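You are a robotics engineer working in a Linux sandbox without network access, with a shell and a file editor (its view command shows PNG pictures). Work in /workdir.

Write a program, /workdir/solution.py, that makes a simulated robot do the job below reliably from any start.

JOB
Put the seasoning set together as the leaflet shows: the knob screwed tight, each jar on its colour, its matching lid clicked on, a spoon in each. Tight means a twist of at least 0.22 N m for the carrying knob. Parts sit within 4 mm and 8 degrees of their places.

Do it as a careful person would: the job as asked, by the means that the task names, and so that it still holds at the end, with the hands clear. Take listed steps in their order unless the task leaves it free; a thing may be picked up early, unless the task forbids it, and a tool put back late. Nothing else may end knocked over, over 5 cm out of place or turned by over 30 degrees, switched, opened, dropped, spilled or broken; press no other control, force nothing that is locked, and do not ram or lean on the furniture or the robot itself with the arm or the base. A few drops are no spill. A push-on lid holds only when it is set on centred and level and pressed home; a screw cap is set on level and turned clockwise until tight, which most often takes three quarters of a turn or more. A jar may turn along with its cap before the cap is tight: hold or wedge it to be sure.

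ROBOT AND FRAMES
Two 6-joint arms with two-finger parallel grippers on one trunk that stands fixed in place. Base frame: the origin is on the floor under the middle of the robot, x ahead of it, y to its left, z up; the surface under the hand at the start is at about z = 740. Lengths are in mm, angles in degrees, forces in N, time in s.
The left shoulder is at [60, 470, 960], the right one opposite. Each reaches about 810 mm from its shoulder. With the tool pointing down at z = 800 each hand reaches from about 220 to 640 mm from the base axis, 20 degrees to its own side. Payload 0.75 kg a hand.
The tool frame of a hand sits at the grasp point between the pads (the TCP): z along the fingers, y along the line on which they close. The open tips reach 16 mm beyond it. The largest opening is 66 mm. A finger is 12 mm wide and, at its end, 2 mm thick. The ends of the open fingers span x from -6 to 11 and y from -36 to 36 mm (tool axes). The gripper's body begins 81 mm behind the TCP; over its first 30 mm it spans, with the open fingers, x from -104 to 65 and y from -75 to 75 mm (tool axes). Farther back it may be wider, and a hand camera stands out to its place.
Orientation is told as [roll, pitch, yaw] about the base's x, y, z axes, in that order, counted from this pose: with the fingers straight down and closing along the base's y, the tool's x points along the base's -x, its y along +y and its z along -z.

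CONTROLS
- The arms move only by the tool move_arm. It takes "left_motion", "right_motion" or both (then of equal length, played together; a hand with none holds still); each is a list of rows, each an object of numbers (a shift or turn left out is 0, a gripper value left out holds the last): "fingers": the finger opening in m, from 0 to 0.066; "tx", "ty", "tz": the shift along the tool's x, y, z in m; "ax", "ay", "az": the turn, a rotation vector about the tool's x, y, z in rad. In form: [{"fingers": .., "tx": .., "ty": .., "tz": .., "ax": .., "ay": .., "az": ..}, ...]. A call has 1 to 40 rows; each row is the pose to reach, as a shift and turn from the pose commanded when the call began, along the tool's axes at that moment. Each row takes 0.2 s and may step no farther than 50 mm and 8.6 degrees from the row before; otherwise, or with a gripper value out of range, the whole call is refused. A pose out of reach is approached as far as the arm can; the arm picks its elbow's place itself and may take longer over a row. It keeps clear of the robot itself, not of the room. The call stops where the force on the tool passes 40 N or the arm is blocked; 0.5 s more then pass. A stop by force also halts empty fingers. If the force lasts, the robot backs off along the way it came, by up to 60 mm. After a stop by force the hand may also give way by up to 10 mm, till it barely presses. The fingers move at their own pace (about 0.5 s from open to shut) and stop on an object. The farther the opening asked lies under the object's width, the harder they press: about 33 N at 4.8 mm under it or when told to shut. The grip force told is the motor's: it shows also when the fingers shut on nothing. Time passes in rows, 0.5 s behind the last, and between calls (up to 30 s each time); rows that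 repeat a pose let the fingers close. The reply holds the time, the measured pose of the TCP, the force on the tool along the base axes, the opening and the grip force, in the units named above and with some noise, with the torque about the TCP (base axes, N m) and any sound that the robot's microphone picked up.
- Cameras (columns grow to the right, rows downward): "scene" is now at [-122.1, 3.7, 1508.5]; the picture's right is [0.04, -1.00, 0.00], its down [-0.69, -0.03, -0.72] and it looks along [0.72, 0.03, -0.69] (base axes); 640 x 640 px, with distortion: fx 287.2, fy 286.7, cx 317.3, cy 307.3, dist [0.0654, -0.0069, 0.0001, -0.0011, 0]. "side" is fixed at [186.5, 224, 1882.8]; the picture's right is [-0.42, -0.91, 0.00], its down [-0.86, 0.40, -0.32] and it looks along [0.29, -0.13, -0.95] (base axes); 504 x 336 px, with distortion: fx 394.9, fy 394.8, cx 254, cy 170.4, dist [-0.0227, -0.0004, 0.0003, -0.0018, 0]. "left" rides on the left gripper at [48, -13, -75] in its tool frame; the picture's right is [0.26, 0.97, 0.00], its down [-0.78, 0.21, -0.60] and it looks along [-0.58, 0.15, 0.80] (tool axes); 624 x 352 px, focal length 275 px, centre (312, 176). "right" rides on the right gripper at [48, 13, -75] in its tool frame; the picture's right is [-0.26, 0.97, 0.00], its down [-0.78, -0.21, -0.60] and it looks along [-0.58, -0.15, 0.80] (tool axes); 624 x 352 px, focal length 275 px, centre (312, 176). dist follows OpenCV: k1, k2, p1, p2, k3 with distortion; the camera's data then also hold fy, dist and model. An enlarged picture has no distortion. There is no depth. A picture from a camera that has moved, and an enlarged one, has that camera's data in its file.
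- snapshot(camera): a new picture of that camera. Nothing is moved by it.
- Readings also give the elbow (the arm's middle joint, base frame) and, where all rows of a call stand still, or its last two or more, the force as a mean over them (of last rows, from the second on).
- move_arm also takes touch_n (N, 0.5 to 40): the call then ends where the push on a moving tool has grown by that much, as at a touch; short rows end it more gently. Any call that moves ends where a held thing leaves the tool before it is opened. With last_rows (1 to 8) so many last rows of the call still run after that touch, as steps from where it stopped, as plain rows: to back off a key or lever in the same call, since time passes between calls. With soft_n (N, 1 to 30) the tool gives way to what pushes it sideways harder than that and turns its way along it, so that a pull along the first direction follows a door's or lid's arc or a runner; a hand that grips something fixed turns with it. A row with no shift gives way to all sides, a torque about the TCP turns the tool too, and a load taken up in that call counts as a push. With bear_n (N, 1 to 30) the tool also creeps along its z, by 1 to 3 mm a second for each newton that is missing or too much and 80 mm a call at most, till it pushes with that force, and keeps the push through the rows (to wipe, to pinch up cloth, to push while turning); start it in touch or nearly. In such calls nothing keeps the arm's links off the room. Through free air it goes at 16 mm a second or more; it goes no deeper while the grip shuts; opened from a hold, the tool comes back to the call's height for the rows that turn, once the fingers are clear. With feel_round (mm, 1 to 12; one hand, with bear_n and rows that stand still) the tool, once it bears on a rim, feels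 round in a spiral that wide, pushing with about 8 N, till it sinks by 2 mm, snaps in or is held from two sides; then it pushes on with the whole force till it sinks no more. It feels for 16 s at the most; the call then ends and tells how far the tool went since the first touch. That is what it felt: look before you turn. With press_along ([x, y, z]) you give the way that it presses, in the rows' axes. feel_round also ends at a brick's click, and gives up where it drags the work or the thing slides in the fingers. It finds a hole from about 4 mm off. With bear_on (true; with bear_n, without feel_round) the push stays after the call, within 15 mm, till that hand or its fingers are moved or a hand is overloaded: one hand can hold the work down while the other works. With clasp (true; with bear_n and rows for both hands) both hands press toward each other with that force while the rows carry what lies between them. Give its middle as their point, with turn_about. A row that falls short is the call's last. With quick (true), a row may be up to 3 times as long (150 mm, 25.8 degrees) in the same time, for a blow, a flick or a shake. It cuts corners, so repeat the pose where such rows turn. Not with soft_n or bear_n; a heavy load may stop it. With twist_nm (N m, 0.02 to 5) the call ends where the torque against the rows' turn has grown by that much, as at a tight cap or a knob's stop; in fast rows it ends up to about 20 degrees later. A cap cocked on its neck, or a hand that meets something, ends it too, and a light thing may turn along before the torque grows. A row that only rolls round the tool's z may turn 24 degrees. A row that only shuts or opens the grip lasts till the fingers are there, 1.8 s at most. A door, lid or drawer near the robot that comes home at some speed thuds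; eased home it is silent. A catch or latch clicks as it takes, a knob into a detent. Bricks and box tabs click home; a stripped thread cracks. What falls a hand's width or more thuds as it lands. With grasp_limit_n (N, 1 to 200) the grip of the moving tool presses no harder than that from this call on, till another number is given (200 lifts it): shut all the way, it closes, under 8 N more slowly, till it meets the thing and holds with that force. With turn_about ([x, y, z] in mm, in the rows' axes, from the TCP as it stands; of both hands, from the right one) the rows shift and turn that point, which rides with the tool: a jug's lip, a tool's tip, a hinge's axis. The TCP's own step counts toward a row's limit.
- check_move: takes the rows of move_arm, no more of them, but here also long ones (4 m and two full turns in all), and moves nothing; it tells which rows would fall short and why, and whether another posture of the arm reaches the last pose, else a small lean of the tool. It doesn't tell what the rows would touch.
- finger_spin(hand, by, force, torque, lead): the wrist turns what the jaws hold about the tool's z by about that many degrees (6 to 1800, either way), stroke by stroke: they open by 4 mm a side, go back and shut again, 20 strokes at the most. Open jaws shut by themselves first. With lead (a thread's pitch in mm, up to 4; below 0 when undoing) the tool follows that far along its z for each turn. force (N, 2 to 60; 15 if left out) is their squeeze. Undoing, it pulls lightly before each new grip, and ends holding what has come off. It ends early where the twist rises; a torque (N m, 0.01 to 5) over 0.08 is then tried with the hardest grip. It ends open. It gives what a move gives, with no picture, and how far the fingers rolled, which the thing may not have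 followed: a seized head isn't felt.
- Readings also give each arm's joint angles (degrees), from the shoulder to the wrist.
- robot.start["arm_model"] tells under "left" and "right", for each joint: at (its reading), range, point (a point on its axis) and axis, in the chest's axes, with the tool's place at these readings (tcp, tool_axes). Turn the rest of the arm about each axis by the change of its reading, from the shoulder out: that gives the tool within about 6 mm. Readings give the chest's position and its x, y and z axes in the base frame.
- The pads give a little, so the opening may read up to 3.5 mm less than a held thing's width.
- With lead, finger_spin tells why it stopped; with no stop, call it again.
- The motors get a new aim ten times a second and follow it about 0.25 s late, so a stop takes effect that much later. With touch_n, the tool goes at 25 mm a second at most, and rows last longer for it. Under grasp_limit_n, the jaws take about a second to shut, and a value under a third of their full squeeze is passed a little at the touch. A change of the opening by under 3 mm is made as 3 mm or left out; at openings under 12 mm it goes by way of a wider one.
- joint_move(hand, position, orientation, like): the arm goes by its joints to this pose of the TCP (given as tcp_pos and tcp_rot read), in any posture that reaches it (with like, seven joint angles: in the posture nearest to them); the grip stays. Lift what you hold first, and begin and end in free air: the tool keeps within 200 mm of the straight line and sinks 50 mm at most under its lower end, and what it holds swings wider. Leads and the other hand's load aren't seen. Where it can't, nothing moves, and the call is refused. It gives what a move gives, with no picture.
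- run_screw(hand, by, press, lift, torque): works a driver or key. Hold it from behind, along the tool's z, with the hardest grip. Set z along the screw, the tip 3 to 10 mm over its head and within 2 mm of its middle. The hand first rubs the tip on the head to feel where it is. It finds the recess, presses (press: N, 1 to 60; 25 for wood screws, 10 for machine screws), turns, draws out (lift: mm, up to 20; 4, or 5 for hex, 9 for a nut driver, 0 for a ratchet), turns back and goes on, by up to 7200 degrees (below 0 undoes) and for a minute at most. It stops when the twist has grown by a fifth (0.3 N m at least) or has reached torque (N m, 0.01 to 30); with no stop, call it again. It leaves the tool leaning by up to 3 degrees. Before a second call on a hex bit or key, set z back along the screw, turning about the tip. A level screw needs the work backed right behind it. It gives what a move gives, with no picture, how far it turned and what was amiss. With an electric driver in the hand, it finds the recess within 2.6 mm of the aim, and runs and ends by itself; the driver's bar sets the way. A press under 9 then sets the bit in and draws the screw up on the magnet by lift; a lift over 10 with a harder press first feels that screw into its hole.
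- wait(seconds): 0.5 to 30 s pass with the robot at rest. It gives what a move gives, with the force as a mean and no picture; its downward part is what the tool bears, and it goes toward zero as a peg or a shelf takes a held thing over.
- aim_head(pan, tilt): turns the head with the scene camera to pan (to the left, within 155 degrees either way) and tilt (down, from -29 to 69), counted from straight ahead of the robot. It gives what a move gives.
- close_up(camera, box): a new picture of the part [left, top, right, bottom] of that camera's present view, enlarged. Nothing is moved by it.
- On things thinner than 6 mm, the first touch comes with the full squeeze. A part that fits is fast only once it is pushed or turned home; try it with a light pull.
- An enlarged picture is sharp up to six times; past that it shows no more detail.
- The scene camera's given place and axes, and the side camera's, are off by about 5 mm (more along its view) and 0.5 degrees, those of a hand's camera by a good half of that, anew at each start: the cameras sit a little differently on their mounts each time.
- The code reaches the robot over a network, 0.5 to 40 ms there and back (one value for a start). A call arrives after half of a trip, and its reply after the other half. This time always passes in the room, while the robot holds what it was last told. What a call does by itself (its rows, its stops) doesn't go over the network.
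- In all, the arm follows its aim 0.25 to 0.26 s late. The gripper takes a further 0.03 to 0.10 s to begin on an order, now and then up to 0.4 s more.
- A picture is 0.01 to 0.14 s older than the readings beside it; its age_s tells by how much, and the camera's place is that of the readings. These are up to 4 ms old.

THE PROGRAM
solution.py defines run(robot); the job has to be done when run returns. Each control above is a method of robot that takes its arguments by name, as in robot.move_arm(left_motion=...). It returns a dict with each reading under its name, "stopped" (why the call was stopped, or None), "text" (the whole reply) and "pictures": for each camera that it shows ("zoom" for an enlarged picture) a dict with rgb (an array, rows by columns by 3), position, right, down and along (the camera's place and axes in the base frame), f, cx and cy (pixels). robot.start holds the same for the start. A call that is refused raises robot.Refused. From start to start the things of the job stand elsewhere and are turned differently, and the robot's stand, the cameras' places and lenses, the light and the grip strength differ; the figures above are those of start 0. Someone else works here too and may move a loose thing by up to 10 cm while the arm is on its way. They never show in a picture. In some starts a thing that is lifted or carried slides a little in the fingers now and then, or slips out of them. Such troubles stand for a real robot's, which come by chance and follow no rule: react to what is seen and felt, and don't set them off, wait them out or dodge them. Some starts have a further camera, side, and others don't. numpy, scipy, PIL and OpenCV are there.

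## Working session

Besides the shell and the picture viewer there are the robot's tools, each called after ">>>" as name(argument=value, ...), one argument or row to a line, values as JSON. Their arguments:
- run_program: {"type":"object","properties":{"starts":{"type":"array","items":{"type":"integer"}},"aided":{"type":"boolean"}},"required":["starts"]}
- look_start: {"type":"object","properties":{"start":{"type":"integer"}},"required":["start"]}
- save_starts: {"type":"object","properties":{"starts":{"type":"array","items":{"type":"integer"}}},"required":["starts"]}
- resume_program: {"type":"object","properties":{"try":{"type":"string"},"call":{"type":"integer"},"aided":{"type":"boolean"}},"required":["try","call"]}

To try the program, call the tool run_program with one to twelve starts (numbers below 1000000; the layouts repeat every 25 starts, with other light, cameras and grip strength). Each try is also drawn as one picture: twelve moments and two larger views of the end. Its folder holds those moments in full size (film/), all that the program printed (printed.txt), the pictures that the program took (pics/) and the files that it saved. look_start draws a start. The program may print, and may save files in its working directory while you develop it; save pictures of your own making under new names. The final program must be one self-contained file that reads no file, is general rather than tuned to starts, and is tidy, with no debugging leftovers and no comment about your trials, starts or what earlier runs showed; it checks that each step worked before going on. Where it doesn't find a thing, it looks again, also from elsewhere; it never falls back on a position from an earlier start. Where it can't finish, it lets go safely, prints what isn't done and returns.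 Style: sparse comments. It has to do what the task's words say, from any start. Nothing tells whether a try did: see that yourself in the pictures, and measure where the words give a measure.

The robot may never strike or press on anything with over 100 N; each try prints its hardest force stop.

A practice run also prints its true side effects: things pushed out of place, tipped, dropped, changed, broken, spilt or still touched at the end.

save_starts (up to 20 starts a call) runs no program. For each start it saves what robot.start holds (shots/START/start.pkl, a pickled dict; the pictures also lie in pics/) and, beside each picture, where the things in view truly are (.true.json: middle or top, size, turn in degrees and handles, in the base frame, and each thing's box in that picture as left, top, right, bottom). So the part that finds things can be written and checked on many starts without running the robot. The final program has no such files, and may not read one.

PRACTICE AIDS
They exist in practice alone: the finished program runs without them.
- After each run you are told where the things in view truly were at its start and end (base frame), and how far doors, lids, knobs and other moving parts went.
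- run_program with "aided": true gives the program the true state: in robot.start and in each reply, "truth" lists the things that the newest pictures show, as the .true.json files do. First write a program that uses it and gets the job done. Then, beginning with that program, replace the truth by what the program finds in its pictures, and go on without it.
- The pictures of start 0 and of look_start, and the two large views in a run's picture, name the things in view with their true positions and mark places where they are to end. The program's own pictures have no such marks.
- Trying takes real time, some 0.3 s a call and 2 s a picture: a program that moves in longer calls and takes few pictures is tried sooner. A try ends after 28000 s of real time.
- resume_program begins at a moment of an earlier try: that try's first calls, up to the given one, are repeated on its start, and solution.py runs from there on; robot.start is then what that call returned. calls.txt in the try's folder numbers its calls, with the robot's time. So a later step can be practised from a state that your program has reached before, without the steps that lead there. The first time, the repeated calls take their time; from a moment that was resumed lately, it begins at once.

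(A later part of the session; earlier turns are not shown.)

```bash
cd /workdir; cat src/35_search.py src/40_arm.py src/50_room.py
```

```text
# ---------------------------------------------------------------- finding things

AREA = np.array([[170.0, -590.0], [790.0, 610.0]])
FOUND = 0.44


def shown(views, colour, points, others=(), alike=()):
    """The share of the points that show the colour, of those not behind the others nor before what is alike."""
    found = seen = 0
    for view in views:
        uv, sight = view.project(points), 1
        if others:
            sight = view.visible(points, others, -1.0) & view.visible(view.on_level(uv, TABLE), alike, -1.5)
        found = found + (sample(view.colours[colour], uv) * sight).sum(-1)
        seen = seen + (sample(view.colours['clear'], uv) * sight).sum(-1)
    return found / (seen + 0.15 * points.shape[-2])


def likeness(views, thing, T, others=()):
    """How much more the thing's colours show on it than round it, were it at T."""
    total = 0
    for colour, shape in thing.looks.items():
        core, halo = (apply(T, points) for points in shape.core_and_halo())
        alike = [o for o in others if colour in o.looks or colour in COLOURS and o.kind == 'stand']
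        total = total + shown(views, colour, core, others, alike) - 0.7 * shown(views, colour, halo, others, alike)
    return total / len(thing.looks)


def overlap(thing, others):
    """How deep the thing reaches into any of the others."""
    points = apply(thing.world, thing.shape.cloud(max(thing.shape.radius / 8, 2.0)))
    return -min([0.0] + [o.shape.distance(apply(inv(o.world), points)).min() for o in others
                         if norm(o.middle - thing.middle) < o.shape.radius + thing.shape.radius])


def refine(views, thing, others, shift=8.0):
    """Fits a resting thing to the views; tells how well its edges and colours then agree with them."""
    views = [v for v in views if sample(v.colours['clear'], v.project(apply(thing.world, thing.shape.cloud(15.0)))).any()]
    outlines, _ = fit([(v, [thing], shift) for v in views], {thing: thing.resting(shift)}, others)
    return float(np.sqrt(support(outlines) * max(likeness(views, thing, thing.world, others), 0)))


def search(views, thing, others, area=AREA):
    """Looks for the thing all over the area; leaves it at the best match and tells how good that is."""
    step = max(3.0, thing.shape.radius / 14)
    spots = np.stack(np.meshgrid(*(np.arange(a, b, step) for a, b in area.T), [TABLE]), -1).reshape(-1, 3)
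    for board in others:
        if board.kind in ('peg board', 'stand', 'guard') and thing.kind not in PERIODS:
            hi = board.shape.boxes[0][1]
            spots[np.all(np.abs(apply(inv(board.world), spots)[:, :2]) < hi[:2], 1), 2] = board.pos[2] + hi[2]
    colour, shape = next(iter(thing.looks.items()))
    core = shape.core_and_halo()[0]
    poses, scores, passed = [], [], {}
    for stance in thing.stances():
        stance = shifted(stance, -apply(stance, shape.middle) * (1, 1, 0))
        tilt = round(stance[2, 2], 2)
        if tilt not in passed:
            probes = apply(stance, core[:8]) + spots[:, None]
            passed[tilt] = spots[np.max([shown([v], colour, probes) for v in views], 0) > 0.2]
        poses.append(shifted(stance, passed[tilt]))
        scores.append(likeness(views, thing, poses[-1]))
    poses, scores = np.concatenate(poses), np.concatenate(scores)
    marks = apply(poses, thing.shape.middle + np.outer((-0.3, 0.3), UP) * thing.shape.hi[2]).reshape(-1, 6)
    rough = []
    while len(rough) < 40 and scores.max(initial=0) > 0.1:
        i = np.argmax(scores)
        scores[norm(marks - marks[i]) < 4 * step] = 0
        thing.T = poses[i]
        if overlap(thing, others) < 4 + step / 2:
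            rough.append((likeness(views, thing, thing.T, others), thing.T))
    best = 0.0, thing.T
    rough.sort(key=lambda r: -r[0])
    for score, thing.T in rough[:5]:
        if score > 0.7 * rough[0][0]:
            score = refine(views, thing, others, 1.5 * step)
            if score > best[0] and overlap(thing, others) < 5:
                best = score, thing.T
    score, thing.T = best
    return score


# ---------------------------------------------------------------- the arms

UPPER_ARM, FOREARM, HAND, ELBOW_BEND = 305.9, 300.0, 199.7, 11.31
LOWEST, HIGHEST = np.array([[-100, -98, 28, -125, 11, -168], [100, 68.5, 165, 125, 121, 168]], float)
SAG = np.array([0, 0.118, 0.086, 0.6, 0.38, 0])           # degrees per N m of the arm's own weight
GIVE = np.array([0, 0.27, 0.25, 2.0, 1.0, 0])             # degrees per N m of a load
FRICTION = np.array([0.13, 0.65, 0.33, 0.1, 0.15, 0.18])  # degrees by which a joint trails its aim
TOOL_DOWN = np.diag([-1.0, 1.0, -1.0])
WIDE = 66.0


class Mishap(Exception):
    """A step that did not work and may be tried again."""


def eased(count):
    """Fractions of a way that start and end gently, about `count` at full pace."""
    steps = np.ones(int(np.ceil(max(count - 1, 0))) + 2)
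    steps[[0, -1]] = 0.6, 0.4
    return np.cumsum(steps) / steps.sum()


def gripper_points(width):
    return np.vstack([PALM.cloud(10.0)] + [FINGERS[s].cloud(6.0) + (0, s * width / 2, 0) for s in FINGERS])


class Arm:
    """One arm. Its joints q are the true ones: the readings plus calibrated offsets."""

    def __init__(self, robot, side):
        self.robot, self.side, self.sign = robot, side, 1 if side == 'left' else -1
        self.shoulder = np.array([60, 470 * self.sign, 960.0])
        self.offset, self.bias, self.way, self.load = np.zeros(6), np.zeros(6), np.zeros(6), 0.0
        self.tool, self.held, self.hold, self.parked, self.clicked = Frame(pose()), None, None, False, False
        self.fingers = {s: Frame(pose(), self.tool, FINGERS[s]) for s in FINGERS}
        self.body = [Frame(pose(), self.tool, PALM), *self.fingers.values()]
        self.read(robot.start)
        self.mount = inv(self.tool.T) @ camera_pose(robot.start['pictures'][side])
        self.camera = Frame(self.mount.copy(), self.tool)
        self.resume()

    def links(self, q):
        """The tool's pose, the joints' axes, the wrist and the elbow."""
        A = rot(2, q[..., 0])
        B = A @ rot(1, q[..., 1] + q[..., 2])
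        C = B @ rot(2, q[..., 3])
        R = C @ rot(1, q[..., 4]) @ rot(2, q[..., 5])
        elbow = self.shoulder + (A @ rot(1, q[..., 1] + ELBOW_BEND))[..., 2] * UPPER_ARM
        wrist = elbow + B[..., 2] * FOREARM
        axes = A[..., 2], A[..., 1], A[..., 1], B[..., 2], C[..., 1], R[..., 2]
        return pose(wrist + R[..., 2] * HAND, R), axes, wrist, elbow

    def radial(self, points):
        return norm((points - self.shoulder)[..., :2])

    def fk(self, q):
        return self.links(q)[0]

    def ik(self, T, stretch=605.5):
        R = T[..., :3, :3]
        w = T[..., :3, 3] - R[..., 2] * HAND - self.shoulder
        d = np.clip(norm(w), np.abs(w[..., 2]) + 20, stretch)
        bend = np.arccos(np.clip((d * d - UPPER_ARM ** 2 - FOREARM ** 2) / (2 * UPPER_ARM * FOREARM), -1, 1))
        lean = np.arccos(w[..., 2] / d) - np.arctan2(FOREARM * np.sin(bend), UPPER_ARM + FOREARM * np.cos(bend))
        M = (rot(2, heading(w)) @ rot(1, (lean + bend) / DEG)).swapaxes(-1, -2) @ R
        return np.stack([heading(w), lean / DEG - ELBOW_BEND, bend / DEG + ELBOW_BEND, heading(M[..., 2]),
                         np.arccos(np.clip(M[..., 2, 2], -1, 1)) / DEG,
                         np.arctan2(M[..., 2, 1], -M[..., 2, 0]) / DEG], -1)

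    def reaches(self, T):
        q = self.ik(T)
        return np.all((q > LOWEST) & (q < HIGHEST), -1)

    def droop(self, q):
        T, axes, wrist, elbow = self.links(q)
        pivots = self.shoulder, self.shoulder, elbow, wrist, wrist, wrist

        def torques(point):
            return np.array([np.cross(UP, point - pivot) @ axis for pivot, axis in zip(pivots, axes)]) * 9.81e-3

        own = 0.9 * (torques(elbow) + torques(wrist)) * (0, 1, 1, 0, 0, 0) + 0.8 * torques(apply(T, (-8, 0, -100)))
        return SAG * own + GIVE * self.load * torques(T[:3, 3])

    def read(self, reply):
        roll, pitch, yaw = reply[self.side + '_tcp_rot']
        self.locate(pose(reply[self.side + '_tcp_pos'], rot(2, yaw) @ rot(1, pitch) @ rot(0, roll) @ TOOL_DOWN))
        self.width, self.twist = reply[self.side + '_gripper_width'], -self.fk(self.q - self.offset)[:3, 2] @ reply[self.side + '_ft_torque']
        self.clicked |= any(sound in str(reply.get('heard')) for sound in ('click', 'snap'))
        for s, finger in self.fingers.items():
            finger.T = pose((0, s * self.width / 2, 0))
        return reply

    def locate(self, reading):
        self.q = self.ik(reading, 605.9) + self.offset
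        self.tool.T = self.fk(self.q)

    def adjust(self, offset):
        change, self.offset = offset - self.offset, offset
        self.q, self.goal, self.wish = self.q + change, self.goal + change, self.wish + change
        self.tool.T = self.fk(self.q)

    def aim_for(self, q):
        return self.fk(q - self.offset - self.droop(q) + FRICTION * self.way + self.bias)

    def resume(self):
        """Takes up from where the arm stands, after a call that left its command unknown."""
        self.goal, self.wish, self.synced = self.q, self.q + self.bias, False
        self.aim = self.aim_for(self.q)

    def sync(self):
        """Makes the robot's commanded pose known again by an absolute move."""
        aim = self.aim_for(self.goal)
        turn = Rotation.from_matrix(aim[:3, :3] @ TOOL_DOWN).as_euler('xyz', degrees=True)
        like = np.insert(self.goal * [-self.sign, 1, 1, -self.sign, 1, -self.sign], 2, 0)
        try:
            self.read(self.robot.joint_move(hand=self.side, position=aim[:3, 3].tolist(), orientation=turn.tolist(),
                                            like=like.tolist()))
            self.aim, self.synced = aim, True
        except self.robot.Refused:
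            pass

    def send(self, aims, width=None, **options):
        rows = []
        for aim in aims:
            twist = to_twist(inv(self.aim) @ aim) * [1e-3, 1e-3, 1e-3, 1, 1, 1]
            rows.append(dict(zip(('tx', 'ty', 'tz', 'ax', 'ay', 'az'), twist.tolist())))
            if width is not None:
                rows[-1]['fingers'] = float(np.clip(width, 0, WIDE)) / 1000
        reply = self.read(self.robot.move_arm(**{self.side + '_motion': rows}, **options))
        self.aim, self.parked = aims[-1], False
        if reply['stopped']:
            self.load = max(self.load, 0)
            self.resume()
        return reply

    def follow(self, path, width=None):
        """Runs through joint positions, aiming so as to make up for sag and friction."""
        aims = [self.aim]
        for q in path:
            change = q + self.bias - self.wish
            self.way = np.where(np.abs(change) > 0.015, np.sign(change), self.way)
            self.goal, self.wish, last = q, q + self.bias, aims[-1]
            step = to_twist(inv(last) @ self.aim_for(q))
            parts = int(max(norm(step[:3]) / 48, norm(step[3:]) / DEG / 8.3)) + 1
            aims += [last @ from_twist(step * (k + 1) / parts) for k in range(parts)]
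        aims = aims[1:]
        while aims:
            count = next((k for k, aim in enumerate(aims[:40]) if norm(to_twist(inv(self.aim) @ aim)[3:]) > 2.7), 40)
            stopped = self.send(aims[:count], width)['stopped']
            if stopped or norm((self.aim_for(self.q) - self.aim)[:3, 3]) > 25:
                self.resume()
                raise Mishap(f'the {self.side} arm did not get through: {stopped or "it fell short"}')
            aims = aims[count:]

    def straight(self, start, end, pace=30.0):
        step = to_twist(inv(start) @ end)
        count = max(norm(step[:3]) / pace, norm(step[3:]) / DEG / (pace / 5))
        return [self.ik(start @ from_twist(step * s), 601) for s in eased(count)]

    def swing(self, start, end):
        a, b = self.ik(start, 601), self.ik(end, 601)
        poses = self.fk(np.linspace(a, b, 13))
        steps = np.array([to_twist(inv(p) @ r) for p, r in zip(poses, poses[1:])])
        count = 12 * max(norm(steps[:, :3]).max() / 42, norm(steps[:, 3:]).max() / DEG / 7.5, abs(b[2] - a[2]) / 100)
        return [a + (b - a) * s for s in eased(count * (1 + 3 * self.load))]

    def move(self, T, pace=30.0, width=None):
        self.follow(self.straight(self.fk(self.goal), T, pace), width)

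    def roll(self, to, pace, **options):
        """Turns the last joint alone to that angle; tells why it stopped, if it did."""
        turn = to - self.goal[5]
        aims = self.aim @ flat(0, 0, turn * eased(abs(turn) / pace), 0)
        self.goal, self.wish = self.goal + np.eye(6)[5] * turn, self.wish + np.eye(6)[5] * turn
        return self.send(aims, **options)['stopped']

    def press(self, force):
        """Pushes straight down by aiming beyond the goal as far as that force would bend the arm."""
        start, end, aims = self.load, -force / 9.81, []
        for self.load in start + (end - start) * eased(3 * abs(end - start)):
            aims.append(self.aim_for(self.goal))
        return self.send(aims)['stopped']

    def miss(self, point=(0, 0, 10)):
        return apply(self.tool.T, point) - apply(self.fk(self.goal), point)

    def trim(self, point=(0, 0, 10), gain=0.7):
        """Lets waist, shoulder and wrist make up, in the next move, for what the point now misses."""
        joints = [0, 1, 4]
        nudged = apply(self.fk(self.goal + np.eye(6)[joints]), point) - apply(self.fk(self.goal), point)
        change = np.linalg.solve(nudged @ nudged.T + 0.3 * np.eye(3), nudged @ -np.maximum(self.miss(point), (-9, -9, -3)))
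        self.bias[joints] += np.clip(gain * change, -1.5, 1.5)

    def rest(self):
        """Stops pressing: aims at where the tool is."""
        self.goal, self.wish, self.way = self.q, self.q + self.bias, np.zeros(6)
        self.follow([self.goal])

    def grip(self, width):
        self.send([self.aim], width)
        for _ in range(3):
            before = self.width
            if abs(before - width) < 2.5:
                break
            self.send([self.aim])
            if abs(self.width - before) < 0.4:
                break

    def view(self, points=None, zoom=2.5):
        """A picture from the hand camera, enlarged round the points if any are given."""
        if points is None:
            picture = self.robot.snapshot(camera=self.side)['pictures'][self.side]
        else:
            P = apply(inv(self.camera.world), points)
            box = crop(P[:, :2] / np.maximum(P[:, 2:], 20) * 275 + (312, 176), (624, 352), zoom)
            picture = self.robot.close_up(camera=self.side, box=box)['pictures']['zoom']
        self.locate(camera_pose(picture) @ inv(self.mount))
        return View(picture, self.camera, [*self.fingers.values(), *self.other.body])

    def view_from(self, T, picture=None):
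        """A view that stays where it is, with the tool at T; blank if no picture is given."""
        tool = Frame(T.copy())
        picture = picture or {'rgb': np.zeros((352, 624, 3)), 'f': 275, 'cx': 312, 'cy': 176}
        return View(picture, Frame(self.camera.T, tool), [Frame(f.T, tool, f.shape) for f in self.fingers.values()])

    def still(self):
        picture = self.view().picture
        return self.view_from(self.tool.T, picture)

    def outline(self, T, width, held=True):
        """Points on the gripper, the forearm and what is held, for these tool poses."""
        parts = [gripper_points(width)]
        if held and self.held:
            parts.append(apply(self.held.T, self.held.shape.cloud(7.0)))
        _, _, wrist, elbow = self.links(self.ik(T))
        line = wrist[..., None, :] + (elbow - wrist)[..., None, :] * np.linspace(0, 1, 16)[:, None]
        forearm = [line + (x, y, -40) for x, y in ((25, 25), (-25, 25), (25, -25), (-25, -25), (0, 0))]
        return np.concatenate([apply(T, np.vstack(parts))] + forearm, -2)


# ---------------------------------------------------------------- room to move in

CELL, CORNER, CELLS = 2.0, np.array([60.0, -800.0]), (440, 800)
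MARGINS = np.array([0, 2, 4, 8, 12, 18, 26])
GRID = np.dstack([CORNER + CELL * np.indices(CELLS).transpose(1, 2, 0), np.full(CELLS, TABLE)])
TRUNK = Frame(pose(), None, Shape().box((-200, -600, 700), (140, 600, 912)))
SURROUNDINGS = (200 * ((GRID[..., 0] > 820) | (np.abs(GRID[..., 1]) > 720)) + 175 * (GRID[..., 0] < 144)).astype(np.float32)


def cells(points):
    index = ((points[..., :2] - CORNER) / CELL + 0.5).astype(int)
    return np.clip(index[..., 0], 0, CELLS[0] - 1), np.clip(index[..., 1], 0, CELLS[1] - 1)


def grown(image, radius):
    size = 2 * int(round(radius)) + 1
    return cv2.dilate(image, cv2.getStructuringElement(cv2.MORPH_ELLIPSE, (size, size)))


def stamped(points):
    heights = np.zeros(CELLS, np.float32)
    np.maximum.at(heights, cells(points), (points[:, 2] - TABLE).astype(np.float32))
    return cv2.morphologyEx(heights, cv2.MORPH_CLOSE, np.ones((3, 3)))


def bare_table(view):
    """The largest table-coloured part of the picture that no sharp edge divides."""
    contrast = np.sqrt(blur(view.tensor[..., 0] + view.tensor[..., 2], 1.2))
    table = np.uint8((view.colours['table'] > 0.5) & (contrast < 0.012 + 1.5 * np.median(contrast)))
    _, labels, stats, _ = cv2.connectedComponentsWithStats(cv2.erode(table, np.ones((5, 5))))
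    return grown(np.float32(labels == np.argmax(np.r_[0, stats[1:, cv2.CC_STAT_AREA]])), 5)


def carve(overview, views, things):
    """The table's extent, and the greatest heights that unknown things on it can have."""
    points, tables = GRID[::2, ::2], {view: bare_table(view) for view in [overview, *views]}

    def empty(points, views):
        return np.any([(sample(tables[v], v.project(points)) > 0.8) & ((points - v.camera.pos) @ v.camera.axis > 20)
                       for v in views], 0)

    bare = empty(points, [overview])
    surface = cv2.fillConvexPoly(np.uint8(bare), cv2.convexHull(np.argwhere(bare)[:, ::-1].astype(np.int32)), 1)
    odd = (sample(overview.colours['clear'], overview.project(points)) > 0.9) & (cv2.erode(surface, np.ones((5, 5))) > 0)
    odd &= ~empty(points, tables)
    odd[odd] = overview.visible(points[odd], things, -9.0, glass=False)
    count, patches = cv2.connectedComponents(cv2.morphologyEx(np.uint8(odd), cv2.MORPH_OPEN, np.ones((7, 7))))
    between = grown(stamped(np.vstack([apply(t.world, t.shape.cloud()) for t in things])), 20)[::2, ::2] > 0
    odd = np.isin(patches, [k for k in range(1, count) if between[patches == k].mean() < 0.85])
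    levels = np.arange(10, 251, 10)
    above = empty(points[odd][:, None] + levels[:, None] * UP, tables)
    heights = np.zeros(odd.shape, np.float32)
    heights[odd] = np.where(above.any(1), levels[above.argmax(1)], levels[-1])
    return np.kron(surface, np.ones((2, 2), np.uint8)), np.maximum(np.kron(heights, np.ones((2, 2), np.float32)), SURROUNDINGS)


class Relief:
    """Heights above the table, grown by each of the margins. All below them counts as solid."""

    def __init__(self, heights):
        self.heights, layers = heights, []
        for margin, step in zip(MARGINS, np.diff(MARGINS, prepend=0)):
            heights = grown(heights, step / CELL)
            layers.append(np.where(heights > 0, heights + 0.8 * margin, 1.0) + TABLE)
        self.layers = np.stack(layers, -1).astype(np.float32)

    def open(self, points):
        """Whether the points keep well away from everything, the table included."""
        return (self.clearance(points) >= 18) & (points[..., 2].min(-1) > TABLE + 17)

    def clearance(self, points):
        """The largest margin that each set of points keeps; below zero for a collision."""
        kept = (points[..., 2:] > self.layers[cells(points)]).all(-2).sum(-1)
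        return np.r_[-5, MARGINS][kept]
```

```bash
cd /workdir; cat src/60_eyes.py
```

```text
# ---------------------------------------------------------------- getting about and keeping track of things

TURNS = np.arange(0, 360, 7.5)


def strain(q, load=0.0):
    """How awkward a posture is. With the elbow nearly straight, friction reads as a large force."""
    return (q[..., 5] / 130) ** 2 + (q[..., 3] / 70) ** 2 + (np.maximum(58 + 50 * load - q[..., 2], 0) / 14) ** 2


class Eyes:
    """Knows where the things and the obstacles are, and moves the hands between them."""

    def __init__(self, robot):
        self.robot = robot
        self.arms = self.left, self.right = Arm(robot, 'left'), Arm(robot, 'right')
        self.left.other, self.right.other = self.right, self.left
        self.things, self.missing, self.head = [], [], None
        self.surface, self.clutter = np.zeros(CELLS, np.uint8), SURROUNDINGS

    def note(self, *a):
        pass

    def others(self, thing):
        return [t for t in self.things if t is not thing]

    def holder(self, thing):
        return next((arm for arm in self.arms if arm.tool in thing.chain()), None)

    def heights(self, without=()):
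        clouds = [apply(t.world, t.shape.cloud()) for t in self.things if not self.holder(t) and t not in without]
        return np.maximum(self.clutter, stamped(np.vstack(clouds + [np.zeros((1, 3))])))

    def relief(self, without=(), arm=None):
        heights = self.heights(without)
        if arm is not None and not arm.parked:
            heights = np.maximum(heights, grown(stamped(arm.outline(arm.tool.T, arm.width)), 8))
        return Relief(heights)

    def travel(self, arm, T, width=None):
        """Goes to a pose over everything in the way, no higher than needed."""
        relief, start = self.relief(arm=arm.other), arm.fk(arm.goal)
        for level in np.arange(min(start[2, 3], T[2, 3]), 1100, 15).tolist() + [1100]:
            a, b = (shifted(P, UP * max(level - P[2, 3], 0)) for P in (start, T))
            between = arm.fk(np.linspace(arm.ik(a, 601), arm.ik(b, 601), 2 * len(arm.swing(a, b))))
            if relief.open(arm.outline(between, max(arm.width, width or 0))).all():
                break
        arm.bias = np.zeros(6)
        rise, fall = (arm.straight(p, r) if abs(p[2, 3] - r[2, 3]) > 1 else [] for p, r in ((start, a), (b, T)))
        if not arm.synced or width not in (None, arm.width) and rise:
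            arm.follow(rise)
            rise = []
        if not arm.synced:
            arm.sync()
        arm.follow(rise + arm.swing(a, b) + fall, width)
        if norm(arm.miss()) > 11 + 20 * arm.load:
            arm.resume()
            raise Mishap(f'the {arm.side} arm did not arrive')

    def park(self, *arms):
        for arm in arms:
            if not arm.parked:
                self.travel(arm, pose((300, 560 * arm.sign, 1040), TOOL_DOWN), None if arm.held else WIDE)
                arm.parked = True

    def viewpoints(self, arm, point, distance, tilts, spins=(0,)):
        """Poses from which the hand camera sees the point clear of the fingers, and their costs."""
        spot = apply(arm.camera.T, distance * unit((0, -0.33, 1)))
        grid = np.array(list(itertools.product(TURNS[::2], tilts, spins)), float)
        R = rot(2, grid[:, 0]) @ rot(1, 180 - grid[:, 1]) @ rot(2, grid[:, 2])
        poses = pose(point - R @ spot, R)
        poses = poses[arm.reaches(poses)]
        poses = poses[self.relief(arm=arm.other).open(arm.outline(poses, WIDE))]
        return poses, strain(arm.ik(poses))

    def overview(self):
        """The whole work area, joined from enlarged pictures of the head camera."""
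        self.park(*self.arms)
        if self.head is None:
            self.robot.aim_head(pan=0, tilt=45)
            picture = self.robot.snapshot(camera='scene')['pictures']['scene']
            self.head = Frame(camera_pose(picture))
            view = View(picture, self.head)
            uv = view.project(list(itertools.product((185, 810), (-590, 620), (TABLE, TABLE + 110))))
            lo, hi, side = np.maximum(uv.min(0), 0), np.minimum(uv.max(0), view.size), round(view.f / 2)
            columns, rows = (np.linspace(a, b - side, int(np.ceil((b - a - 8) / (side - 8)))) for a, b in zip(lo, hi))
            self.tiles = [[int(x), int(y), int(x) + side, int(y) + side] for x in columns for y in rows]
        tiles = [self.robot.close_up(camera='scene', box=box)['pictures']['zoom'] for box in self.tiles]
        return View(mosaic(tiles), self.head, [TRUNK])

    def group(self, thing):
        """The thing and all that it carries."""
        return [t for t in self.things if thing in t.chain()]

    def lose(self, thing):
        for each in self.group(thing):
            each.attach(None)
            self.things.remove(each)
            self.missing.append(each)

    def take_stock(self, view, needed=FOUND):
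        """Searches the view for all that is missing."""
        absent = set()
        for thing in list(self.missing):
            last = thing.T
            if thing.name not in absent and search([view], thing, self.things) > needed:
                self.missing.remove(thing)
                self.things.append(thing)
                self.note('found ' + thing.name, view, [Outline(view, thing, self.things)], thing.middle.round())
            else:
                thing.T = last
                absent.add(thing.name)

    def track(self, view, thing):
        """Follows a large thing, with all that it carries, that may have been pushed some way."""
        last, results = thing.T, []
        for turn, radius in [(0, 8)] + [(turn, 120) for turn in (0, 9, -9, 18, -18, 27, -27, 36, -36)]:
            thing.T = last @ flat(0, 0, turn, 0)
            for shift in (radius, 4):
                outlines, _ = fit([(view, self.group(thing), shift)], {thing: freedom((shift, shift, 0.5), (0.2, 0.2, 3))}, self.things)
            results.append((support(outlines), thing.T))
            if results[-1][0] > 0.6:
                break
        thing.T = max(results, key=lambda r: r[0])[1]

    def survey(self):
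        """Checks from the head that the loose things are where they were, and searches for those that are not."""
        view = self.overview()
        for thing in [t for t in self.things if t.parent is None]:
            last = thing.T
            if thing.kind in ('stand', 'rack', 'peg board'):
                self.track(view, thing)
            elif view.visible(apply(last, thing.shape.cloud(6.0)), self.others(thing)).mean() > 0.75:
                if refine([view], thing, self.others(thing)) < FOUND - 0.05:
                    thing.T = last
                    self.lose(thing)
        self.take_stock(view)
        return view

    def hunt(self, things, overview):
        """Searches with the hand cameras until one of the things turns up, first where the head cannot see."""
        near = (grown(self.surface, 15) > 0) & (grown(self.heights(), 0) < 30)
        spots = GRID[::10, ::10][near[::10, ::10]] + 12 * UP
        spots = spots[np.all((spots[:, :2] > AREA[0]) & (spots[:, :2] < AREA[1]), 1)]
        worth = np.where(overview.visible(spots, self.things, -8.0), 0.01, 1.0)
        for thing in things:
            worth += 0.3 * (norm(spots - thing.middle) < 110)
        close = norm(spots[:, None] - spots) < 90
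        for _ in range(14):
            if any(thing in self.things for thing in things):
                return
            i = np.argmax((close @ worth) * (worth > 0.3 * worth.max()))
            arm = min(self.arms, key=lambda a: a.radial(spots[i]))
            self.park(arm.other)
            poses, cost = self.viewpoints(arm, spots[i], 260, (0, 15, 30, 45), (-60, 0, 60))
            poses, cost = poses[np.argsort(cost)[:70]], np.sort(cost)[:70]
            seen = [arm.view_from(T).visible(spots[close[i]], self.things, -4.0) for T in poses]
            if seen:
                best = np.argmax(np.dot(seen, worth[close[i]]) / (1 + 0.05 * cost))
                self.travel(arm, poses[best], WIDE)
                self.take_stock(arm.still(), FOUND + 0.05)
                worth[np.flatnonzero(close[i])[seen[best]]] *= 0.01
            worth[close[i]] *= 0.5

    def locate(self, *things):
        """One of these things, searched for if need be."""
        if not any(thing in self.things for thing in things):
            self.hunt(things, self.survey())
        found = [thing for thing in things if thing in self.things]
        if not found:
            raise Mishap(f'the {things[0].name} is nowhere to be seen')
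        return found

    def calibrate_camera(self, arm):
        """Finds where the camera sits on the hand from the look of the open fingers."""
        picture = self.robot.close_up(camera=arm.side, box=[170, 50, 454, 210])['pictures']['zoom']
        results = []
        for depth in (0, -3.5, 3.5, -7, 7):
            arm.camera.T = arm.mount @ pose((0, 0, depth))
            outlines, _ = fit([(View(picture, arm.camera), list(arm.fingers.values()), 6)],
                              {arm.camera: freedom((2.5, 2.5, 3.5), 0.2)})
            results.append((support(outlines), arm.camera.T))
        arm.camera.T = max(results, key=lambda r: r[0])[1]

    def solve_offsets(self, sightings, overview):
        """Finds the joints' offsets from where the tools were seen to be, and shifts the scene to suit."""
        centre = flat(500, 0)
        prior = np.r_[np.tile((1, 1, 1, 3, 3, 3), 2), 10, 10, 1]

        def shift(x):
            return centre @ flat(*x[12:], 0) @ inv(centre)

        def misfit(x):
            rows = [x / prior]
            for arm, reading, view, whiten in sightings:
                tool = arm.fk(reading + (x[:6] if arm is self.left else x[6:12]))
                rows.append(whiten @ to_twist(inv(shift(x) @ view.camera.parent.T) @ tool))
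            return np.concatenate(rows)

        x = least_squares(misfit, np.zeros(15), loss='soft_l1', f_scale=2).x
        self.misfit = x, misfit(x)
        for frame in self.things + [overview.camera] + [s[2].camera.parent for s in sightings]:
            frame.T = shift(x) @ frame.T
        self.left.adjust(x[:6])
        self.right.adjust(x[6:12])

    def calibrate_arms(self, stand, overview):
        """Looks at the things from several postures to learn the joints' offsets; returns the views."""
        sightings = []
        for arm in self.arms:
            self.park(arm.other)
            marks = sorted((t for t in self.things if t.kind in ('lid', 'guard', 'rack')), key=lambda t: arm.radial(t.pos))
            poses, first = [], []
            for mark in [stand] + marks[:3 if arm is self.right else 2]:
                found, cost = self.viewpoints(arm, mark.pos + 25 * UP, 270, (0, 15, 30, 45), (-70, 0, 70))
                poses += list(found[np.argsort(cost)][np.sort(cost) < 3])
                first = first or len(poses)
            q, chosen = arm.ik(np.array(poses)) * (2, 1.5, 1.5, 1, 1, 0.7), [0]
            while len(chosen) < 7:
                chosen.append(np.argmax(norm(q[:first if len(chosen) < 4 else None, None] - q[chosen]).min(1)))
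            for k, i in enumerate(chosen[:2] + sorted(chosen[2:], key=lambda i: q[i, 5] * np.sign(-q[chosen[1], 5]))):
                self.travel(arm, poses[i], WIDE)
                view = arm.still()
                tool, bodies = view.camera.parent, [stand] if k < 2 else self.things
                for radius in (50 if k < 2 else 20, 0):
                    outlines, spread = fit([(view, bodies, radius)], {tool: freedom(8, 3)}, self.things)
                self.note('calibrate', view, outlines)
                if support(outlines) > 0.5:
                    whiten = np.linalg.inv(np.linalg.cholesky(2 * spread[tool] + freedom(0.8, 0.2) ** 2))
                    sightings.append((arm, arm.q - arm.offset, view, whiten))
                    self.solve_offsets(sightings, overview)
        views = [s[2] for s in sightings]
        fit([(view, self.things, 0) for view in views + [overview]],
            {self.head: freedom(4, 0.4), **{t: t.resting(3) for t in self.things}, **{v.camera.parent: freedom(2, 0.5) for v in views}})
        self.solve_offsets(sightings, overview)
        return views
```

```bash
cd /workdir; cat src/70_hands.py
```

```text
# ---------------------------------------------------------------- picking and placing

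TILTS = (0, 10, 20, 28, 36, 42, 46, 49, 52, -10, -20, -30, -42, -49)
ASKEW = tuple(sign * tilt for tilt in range(46, 157, 5) for sign in (1, -1))
Goal = collections.namedtuple('Goal', 'poses costs hovers')
Plan = collections.namedtuple('Plan', 'cost arm grip grasp')


def grasps(grip, tilts):
    """Tool poses in a part's frame, by tilt from its axis and by turn about it."""
    height, depth, _ = GRIPS[grip]
    R = rot(2, TURNS) @ rot(1, 180 - np.asarray(tilts, float)[:, None])
    return pose(UP * height - R @ (0 if grip == 'knob' else 3, 0, 16 - depth), R)


def opening(grip, spare=24):
    return min(GRIPS[grip][2] + spare * (0.55 if grip == 'stem' else 1), WIDE)


def crowding(clearance):
    return np.interp(clearance, (-5, 0, 2, 4, 8, 12, 18, 26), (np.inf, 40, 12, 5, 2, 0.8, 0.3, 0))


def corners(thing):
    return apply(thing.world, list(itertools.product(*zip(thing.shape.lo, thing.shape.hi))))


class Hands(Eyes):
    """What the two arms do with single things."""

    reserved = np.zeros(CELLS, bool)

    def rate(self, arm, poses, width, relief, via=(), load=0.0):
        """The cost of each pose: infinite if it, or one on the way to it, is out of reach or blocked."""
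        cost = np.full(poses.shape[:-2], np.inf)
        able = np.all([arm.reaches(T) for T in (poses, *via)], 0)
        if able.any():
            cost[able] = crowding(relief.clearance(arm.outline(poses[able], width, False)))
            cost[able] += strain(arm.ik(poses[able]), load)
        return cost

    def rate_take(self, arm, thing, grip, G, relief):
        T = thing.world @ G
        cost = self.rate(arm, T, opening(grip), relief, [shifted(T, 30 * UP)], WEIGHTS.get(grip, 0))
        cost += 2 * ~arm.reaches(backed(T, 70)) + 5 * (grip == 'spoon' and not thing.upright)
        return cost + (np.arccos(np.clip(-T[..., 2, 2], -1, 1)) / DEG / 30) ** 2 + (T[..., 2, 1] / 0.25) ** 2

    def rate_put(self, arm, goal, grip, G, relief):
        G = G[..., None, :, :]
        return goal.costs + self.rate(arm, goal.poses @ G, opening(grip, 14), relief, [goal.hovers @ G], WEIGHTS.get(grip, 0))

    def plan(self, thing, goal, arms, grips):
        """The best arm and grasp for bringing a thing to the goal, if there is any."""
        relief, best = self.relief([thing]), None
        for arm, (grip, tilts) in itertools.product(arms, grips.items()):
            G = grasps(grip, tilts)
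            cost = self.rate_take(arm, thing, grip, G, relief)
            keep = np.isfinite(cost) & (cost.argsort(1).argsort(1) < max(2, 500 // len(goal.poses) if goal else 1))
            keep &= cost < cost.min() + 15
            G, cost = G[keep], cost[keep]
            if len(G) and goal:
                cost += self.rate_put(arm, goal, grip, G, relief).min(1)
            if len(G) and cost.min() < (best.cost if best else np.inf):
                best = Plan(cost.min(), arm, grip, G[np.argmin(cost)])
        return best

    def choose(self, arm, goal):
        """Which of the goal's poses suits the thing as it is held."""
        cost = self.rate_put(arm, goal, arm.hold, inv(arm.held.T), self.relief())
        if not np.isfinite(cost.min()):
            raise Mishap(f'there is no room to put the {arm.held.name} down')
        return np.argmin(cost)

    def room(self, without):
        """For each cell, the distance to the nearest obstacle or to the table's edge."""
        free = (self.heights(without) == 0) & ~self.reserved & (grown(1 - self.surface, 4) == 0)
        return cv2.distanceTransform(np.uint8(free), cv2.DIST_L2, 5) * CELL

    def free_places(self, thing, arm, user):
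        """Places on the table where one arm can put the thing so that the user can take it well."""
        spots = GRID[::4, ::4].reshape(-1, 3)
        spare = self.room([thing])[cells(spots)] - (40 if thing.kind == 'spoon' else thing.shape.hi[0])
        cost = np.interp(spare, (8, 15, 25, 45), (np.inf, 6, 2.5, 0)) + 0.002 * norm(spots - thing.pos)
        cost += (np.maximum(user.radial(spots) - 490, 0) / 60) ** 2 + (np.maximum(300 - spots[:, 0], 0) / 40) ** 2
        cost += (np.maximum(arm.radial(spots) - 600, 0) / 50) ** 2 + (np.maximum(300 - user.radial(spots), 0) / 30) ** 2
        cost[(arm.radial(spots) > 700) | (norm(spots - thing.pos) < 30 * (thing.parent is None))] = np.inf
        stances = np.array(thing.stances()[1::2]) if thing.kind == 'spoon' else flat(0, 0, TURNS[::2], 0)
        poses, costs = [], []
        for _ in range(6):
            i = np.argmin(cost)
            poses += list(shifted(stances, spots[i]))
            costs += [cost[i]] * len(stances)
            cost[norm(spots - spots[i]) < 45] = np.inf
        return Goal(np.array(poses), np.array(costs), shifted(np.array(poses), 25 * UP))

    def sight(self, arm, thing, shift):
        """Measures a thing on the table, and its neighbours, from where the hand is."""
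        view, last = arm.view(), thing.T
        outlines, _ = fit([(view, [thing], 2 * shift)], {thing: thing.resting(shift)}, self.things)
        self.note('sight ' + thing.name, view, outlines, (thing.T - last)[:3, 3].round(1))
        if support(outlines) < 0.42:
            thing.T = last
            self.lose(thing)
            raise Mishap(f'the {thing.name} is not where it was')
        for other in self.others(thing) if shift > 5 else ():
            last = other.T
            if other.parent is None and norm(other.middle - thing.middle) < 70 + other.shape.radius:
                if refine([view], other, self.others(other), 5) < FOUND + 0.1:
                    other.T = last

    def play(self, arm, amount):
        """How the held thing may have moved between the fingers."""
        thing = arm.held
        basis = freedom((amount, 0.25, amount), (0.3, amount, 0.3 + amount / 4))
        return thing.unturned(adjoint(inv(thing.T) @ pose((3, 0, 10))) @ basis)

    def holds(self, arm):
        return abs(arm.width - GRIPS[arm.hold][2] + 1.2) < (2.4 if arm.hold == 'stem' else 3.5)

    def check_hold(self, arm):
        """Makes sure that the thing is still in the fingers, and sees whether it has slid."""
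        thing, before = arm.held, arm.held.T.copy()
        if not self.holds(arm):
            raise Mishap(f'the {thing.name} is not in the hand')
        view = arm.view()
        outlines, _ = fit([(view, [thing], 9)], {thing: self.play(arm, 4)}, self.things)
        slid = to_twist(inv(before) @ thing.T)
        self.note('hold ' + thing.name, view, outlines, slid)
        if norm(slid[:3]) < 3 and norm(slid[3:]) < 3 * DEG:
            thing.T = before
            fit([(view, [thing], 0)], {thing: self.play(arm, 0.8)}, self.things)

    def close_on(self, arm, thing, grip, G):
        """Goes the last stretch to the grasp and shuts the fingers."""
        arm.trim()
        T = thing.world @ G
        arm.move(T, 12)
        miss = (inv(arm.tool.T) @ T)[:3, 3]
        arm.grip(0)
        arm.hold = grip
        self.note('gripped', None, None, thing.name, arm.width, miss.round(1))
        if not self.holds(arm):
            arm.grip(opening(grip))
            arm.move(backed(T, 30), 15)
            raise Mishap(f'the fingers missed the {thing.name}')
        return shifted(inv(G), miss * (1, 0, 1))

    def look_at(self, arm, point, near=()):
        """Brings the hand's camera to see the point, from one of the near poses if one will do."""
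        relief = self.relief(arm=arm.other)
        fit_for = (T for T in near if arm.reaches(T) and relief.open(arm.outline(T, WIDE))
                   and (view := arm.view_from(T)).inside(view.project(point), 35) and view.visible(point[None], ()))
        T = next(fit_for, None)
        if T is None:
            poses, cost = self.viewpoints(arm, point, 230, (0, 15, 30, 45, 55), (-60, 0, 60))
            if not len(poses):
                raise Mishap(f'the {arm.side} hand cannot get a view')
            T = poses[np.argmin(cost + 3 * poses[:, 2, 2])]
        self.travel(arm, T, WIDE)

    def pick(self, thing, plan):
        """Looks at the thing and lifts it as planned. Does nothing more if the look shows the plan to be poor."""
        _, arm, grip, G = plan
        self.park(arm.other)
        before = self.rate_take(arm, thing, grip, G, self.relief([thing]))
        self.look_at(arm, thing.middle, [shifted(backed(thing.world @ G, back), UP * rise)
                                         for rise in (0, 25, 50, 80) for back in (70, 100, 130, 40, 10)])
        self.sight(arm, thing, 10)
        if self.rate_take(arm, thing, grip, G, self.relief([thing])) > before + 6:
            return False
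        T = thing.world @ G
        self.travel(arm, backed(T, 35) if arm.reaches(backed(T, 35)) else shifted(T, 30 * UP), opening(grip))
        if grip != 'stem':
            self.sight(arm, thing, 3)
        thing.T = self.close_on(arm, thing, grip, G)
        thing.parent, arm.held, arm.load = arm.tool, thing, WEIGHTS.get(grip, 0)
        arm.move(shifted(arm.fk(arm.goal), 25 * UP), 15)
        self.check_hold(arm)
        return True

    def release(self, arm, parent=None):
        thing, arm.load = arm.held, 0
        arm.rest()
        thing.attach(parent)
        arm.held = None
        arm.grip(opening(arm.hold, 14))

    def stand_off(self, arm, T):
        """A pose straight behind this one from which the hand can travel, clear of the other arm."""
        relief, poses = self.relief(arm=arm.other), [backed(T, back) for back in range(70, 161, 30)]
        return next((P for P in poses if relief.open(arm.outline(P, WIDE))), poses[-1])

    def plan_handover(self, giver, goal):
        """Where the giver should hold the thing out, and how the other hand should take it for the goal."""
        thing, taker, grip = giver.held, giver.other, giver.held.kind
        G = grasps(grip, TILTS[:1] if grip == 'knob' else TILTS)[:, ::2].reshape(-1, 4, 4)
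        giving = cKDTree(apply(inv(thing.T), gripper_points(opening(giver.hold, 14))))
        gap = giving.query(apply(G, gripper_points(opening(grip))))[0].min(1)
        cost = crowding(gap - 3) + (np.arccos(-G[:, 2, 2].clip(-1, 1)) / DEG / 25) ** 2
        G, cost = G[np.argsort(cost)[:60]], np.sort(cost)[:60]
        cost += self.rate_put(taker, goal, grip, G, self.relief()).min(1)
        grid = np.array(list(itertools.product(TURNS[::2], range(15, 100, 20), TURNS[::2])), float)
        R = rot(2, grid[:, 0]) @ rot(1, 180 - grid[:, 1]) @ rot(2, grid[:, 2])
        offers = pose(np.array(list(itertools.product((340, 420), (-60, 0, 60), (1010, 1060))), float)[:, None], R).reshape(-1, 4, 4)
        offers = offers[giver.reaches(offers) & giver.reaches(backed(offers, 160))]
        offers = offers[np.argsort(strain(giver.ik(offers)))[:2500]]
        takes = (offers @ thing.T)[:, None] @ G
        cost = cost + strain(giver.ik(offers))[:, None] + strain(taker.ik(takes)) + 4 * np.maximum(takes[..., 2, 2] + 0.3, 0)
        cost[~(taker.reaches(takes) & taker.reaches(backed(takes, 160)))] = np.inf
        i, k = np.unravel_index(np.argmin(cost), cost.shape)
        self.note('handover', None, None, thing.name, cost[i, k].round(1), offers[i][:3, 2:].T.round(2).tolist(), takes[i, k][:3, 2].round(2), G[k][:3, 2].round(2))
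        if not np.isfinite(cost[i, k]):
            raise Mishap(f'the {thing.name} cannot be passed to the other hand')
        return offers[i], G[k]

    def hand_over(self, giver, goal):
        thing, taker = giver.held, giver.other
        offer, G = self.plan_handover(giver, goal)
        self.travel(giver, offer)
        self.check_hold(giver)
        self.travel(taker, self.stand_off(taker, thing.world @ G), WIDE)
        for back, width in ((60, WIDE), (28, opening(thing.kind))):
            taker.move(backed(thing.world @ G, back), 15, width)
            view = taker.view()
            view.blockers = list(taker.fingers.values())
            outlines, _ = fit([(view, [thing, *giver.fingers.values()], back / 5)],
                              {giver.tool: freedom(back / 15, 0.7), thing: self.play(giver, 0.7)}, giver.body)
            self.note('take ' + thing.name, view, outlines, to_twist(inv(giver.fk(giver.q)) @ giver.tool.T))
        grasped = self.close_on(taker, thing, thing.kind, G)
        self.release(giver, taker.tool)
        thing.T, taker.held, taker.load = grasped, thing, WEIGHTS.get(thing.kind, 0)
        giver.move(self.stand_off(giver, giver.fk(giver.goal)), 20)
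        self.check_hold(taker)
        return taker

    def set_down(self, arm, goal):
        thing, target = arm.held, goal.poses[self.choose(arm, goal)]
        self.travel(arm, shifted(target @ inv(thing.T), 22 * UP))
        self.check_hold(arm)
        arm.trim()
        arm.move(shifted(target @ inv(thing.T), -2 * UP), 8)
        self.release(arm)
        thing.T = shifted(target, (thing.pos - target[:3, 3]) * (1, 1, 0))
        arm.move(shifted(arm.fk(arm.goal), 25 * UP), 15)

    def grips(self, thing):
        return {'stem': ASKEW, 'spoon': ASKEW} if thing.kind == 'spoon' else {thing.kind: TILTS}

    def relocate(self, thing, user, depth=0):
        """Puts the thing where the user can take it more easily; clears a neighbour away if it cannot be taken."""
        for _ in range(3):
            goals = {arm: self.free_places(thing, arm, user) for arm in self.arms}
            plans = [p for arm, goal in goals.items() if (p := self.plan(thing, goal, [arm], self.grips(thing)))]
            if not plans:
                break
            plan = min(plans, key=lambda p: p.cost)
            self.note('relocate', None, None, thing.name, plan.arm.side, plan.grip, round(plan.cost, 1))
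            if self.pick(thing, plan):
                return self.set_down(plan.arm, goals[plan.arm])
        near = [t for t in self.others(thing) if t.parent is None and t.kind not in PERIODS and norm(t.middle - thing.middle) < 130]
        if depth or not near:
            raise Mishap(f'the {thing.name} cannot be taken where it is')
        other = min(near, key=lambda t: norm(t.middle - thing.middle) - t.shape.hi[2])
        self.relocate(other, min(self.arms, key=lambda a: a.radial(other.pos)), 1)

    def fetch(self, thing, goal, arms, tilts=TILTS, limit=14):
        """Gets the thing into one of these hands, held so that it can go to the goal."""
        for moves in range(6):
            if self.holder(thing):
                return self.holder(thing)
            self.locate(thing)
            plan = self.plan(thing, goal, arms, {thing.kind: tilts})
            self.note('fetch', None, None, thing.name, plan and (plan.arm.side, round(float(plan.cost), 1), plan.grasp[:3, 2].round(2)))
            if plan and plan.cost < limit + 8 * moves:
                self.pick(thing, plan)
            elif not thing.upright and (plan := self.plan(thing, None, [a.other for a in arms], self.grips(thing))):
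                self.note('for handover', None, None, plan.arm.side, plan.grip, round(float(plan.cost), 1), (thing.world @ plan.grasp)[:3, 2].round(2))
                if self.pick(thing, plan):
                    self.hand_over(plan.arm, goal)
            else:
                user = min(arms, key=lambda a: a.radial(thing.pos))
                self.relocate(thing, user if thing.upright else user.other)
        raise Mishap(f'no good way to take the {thing.name}')
```

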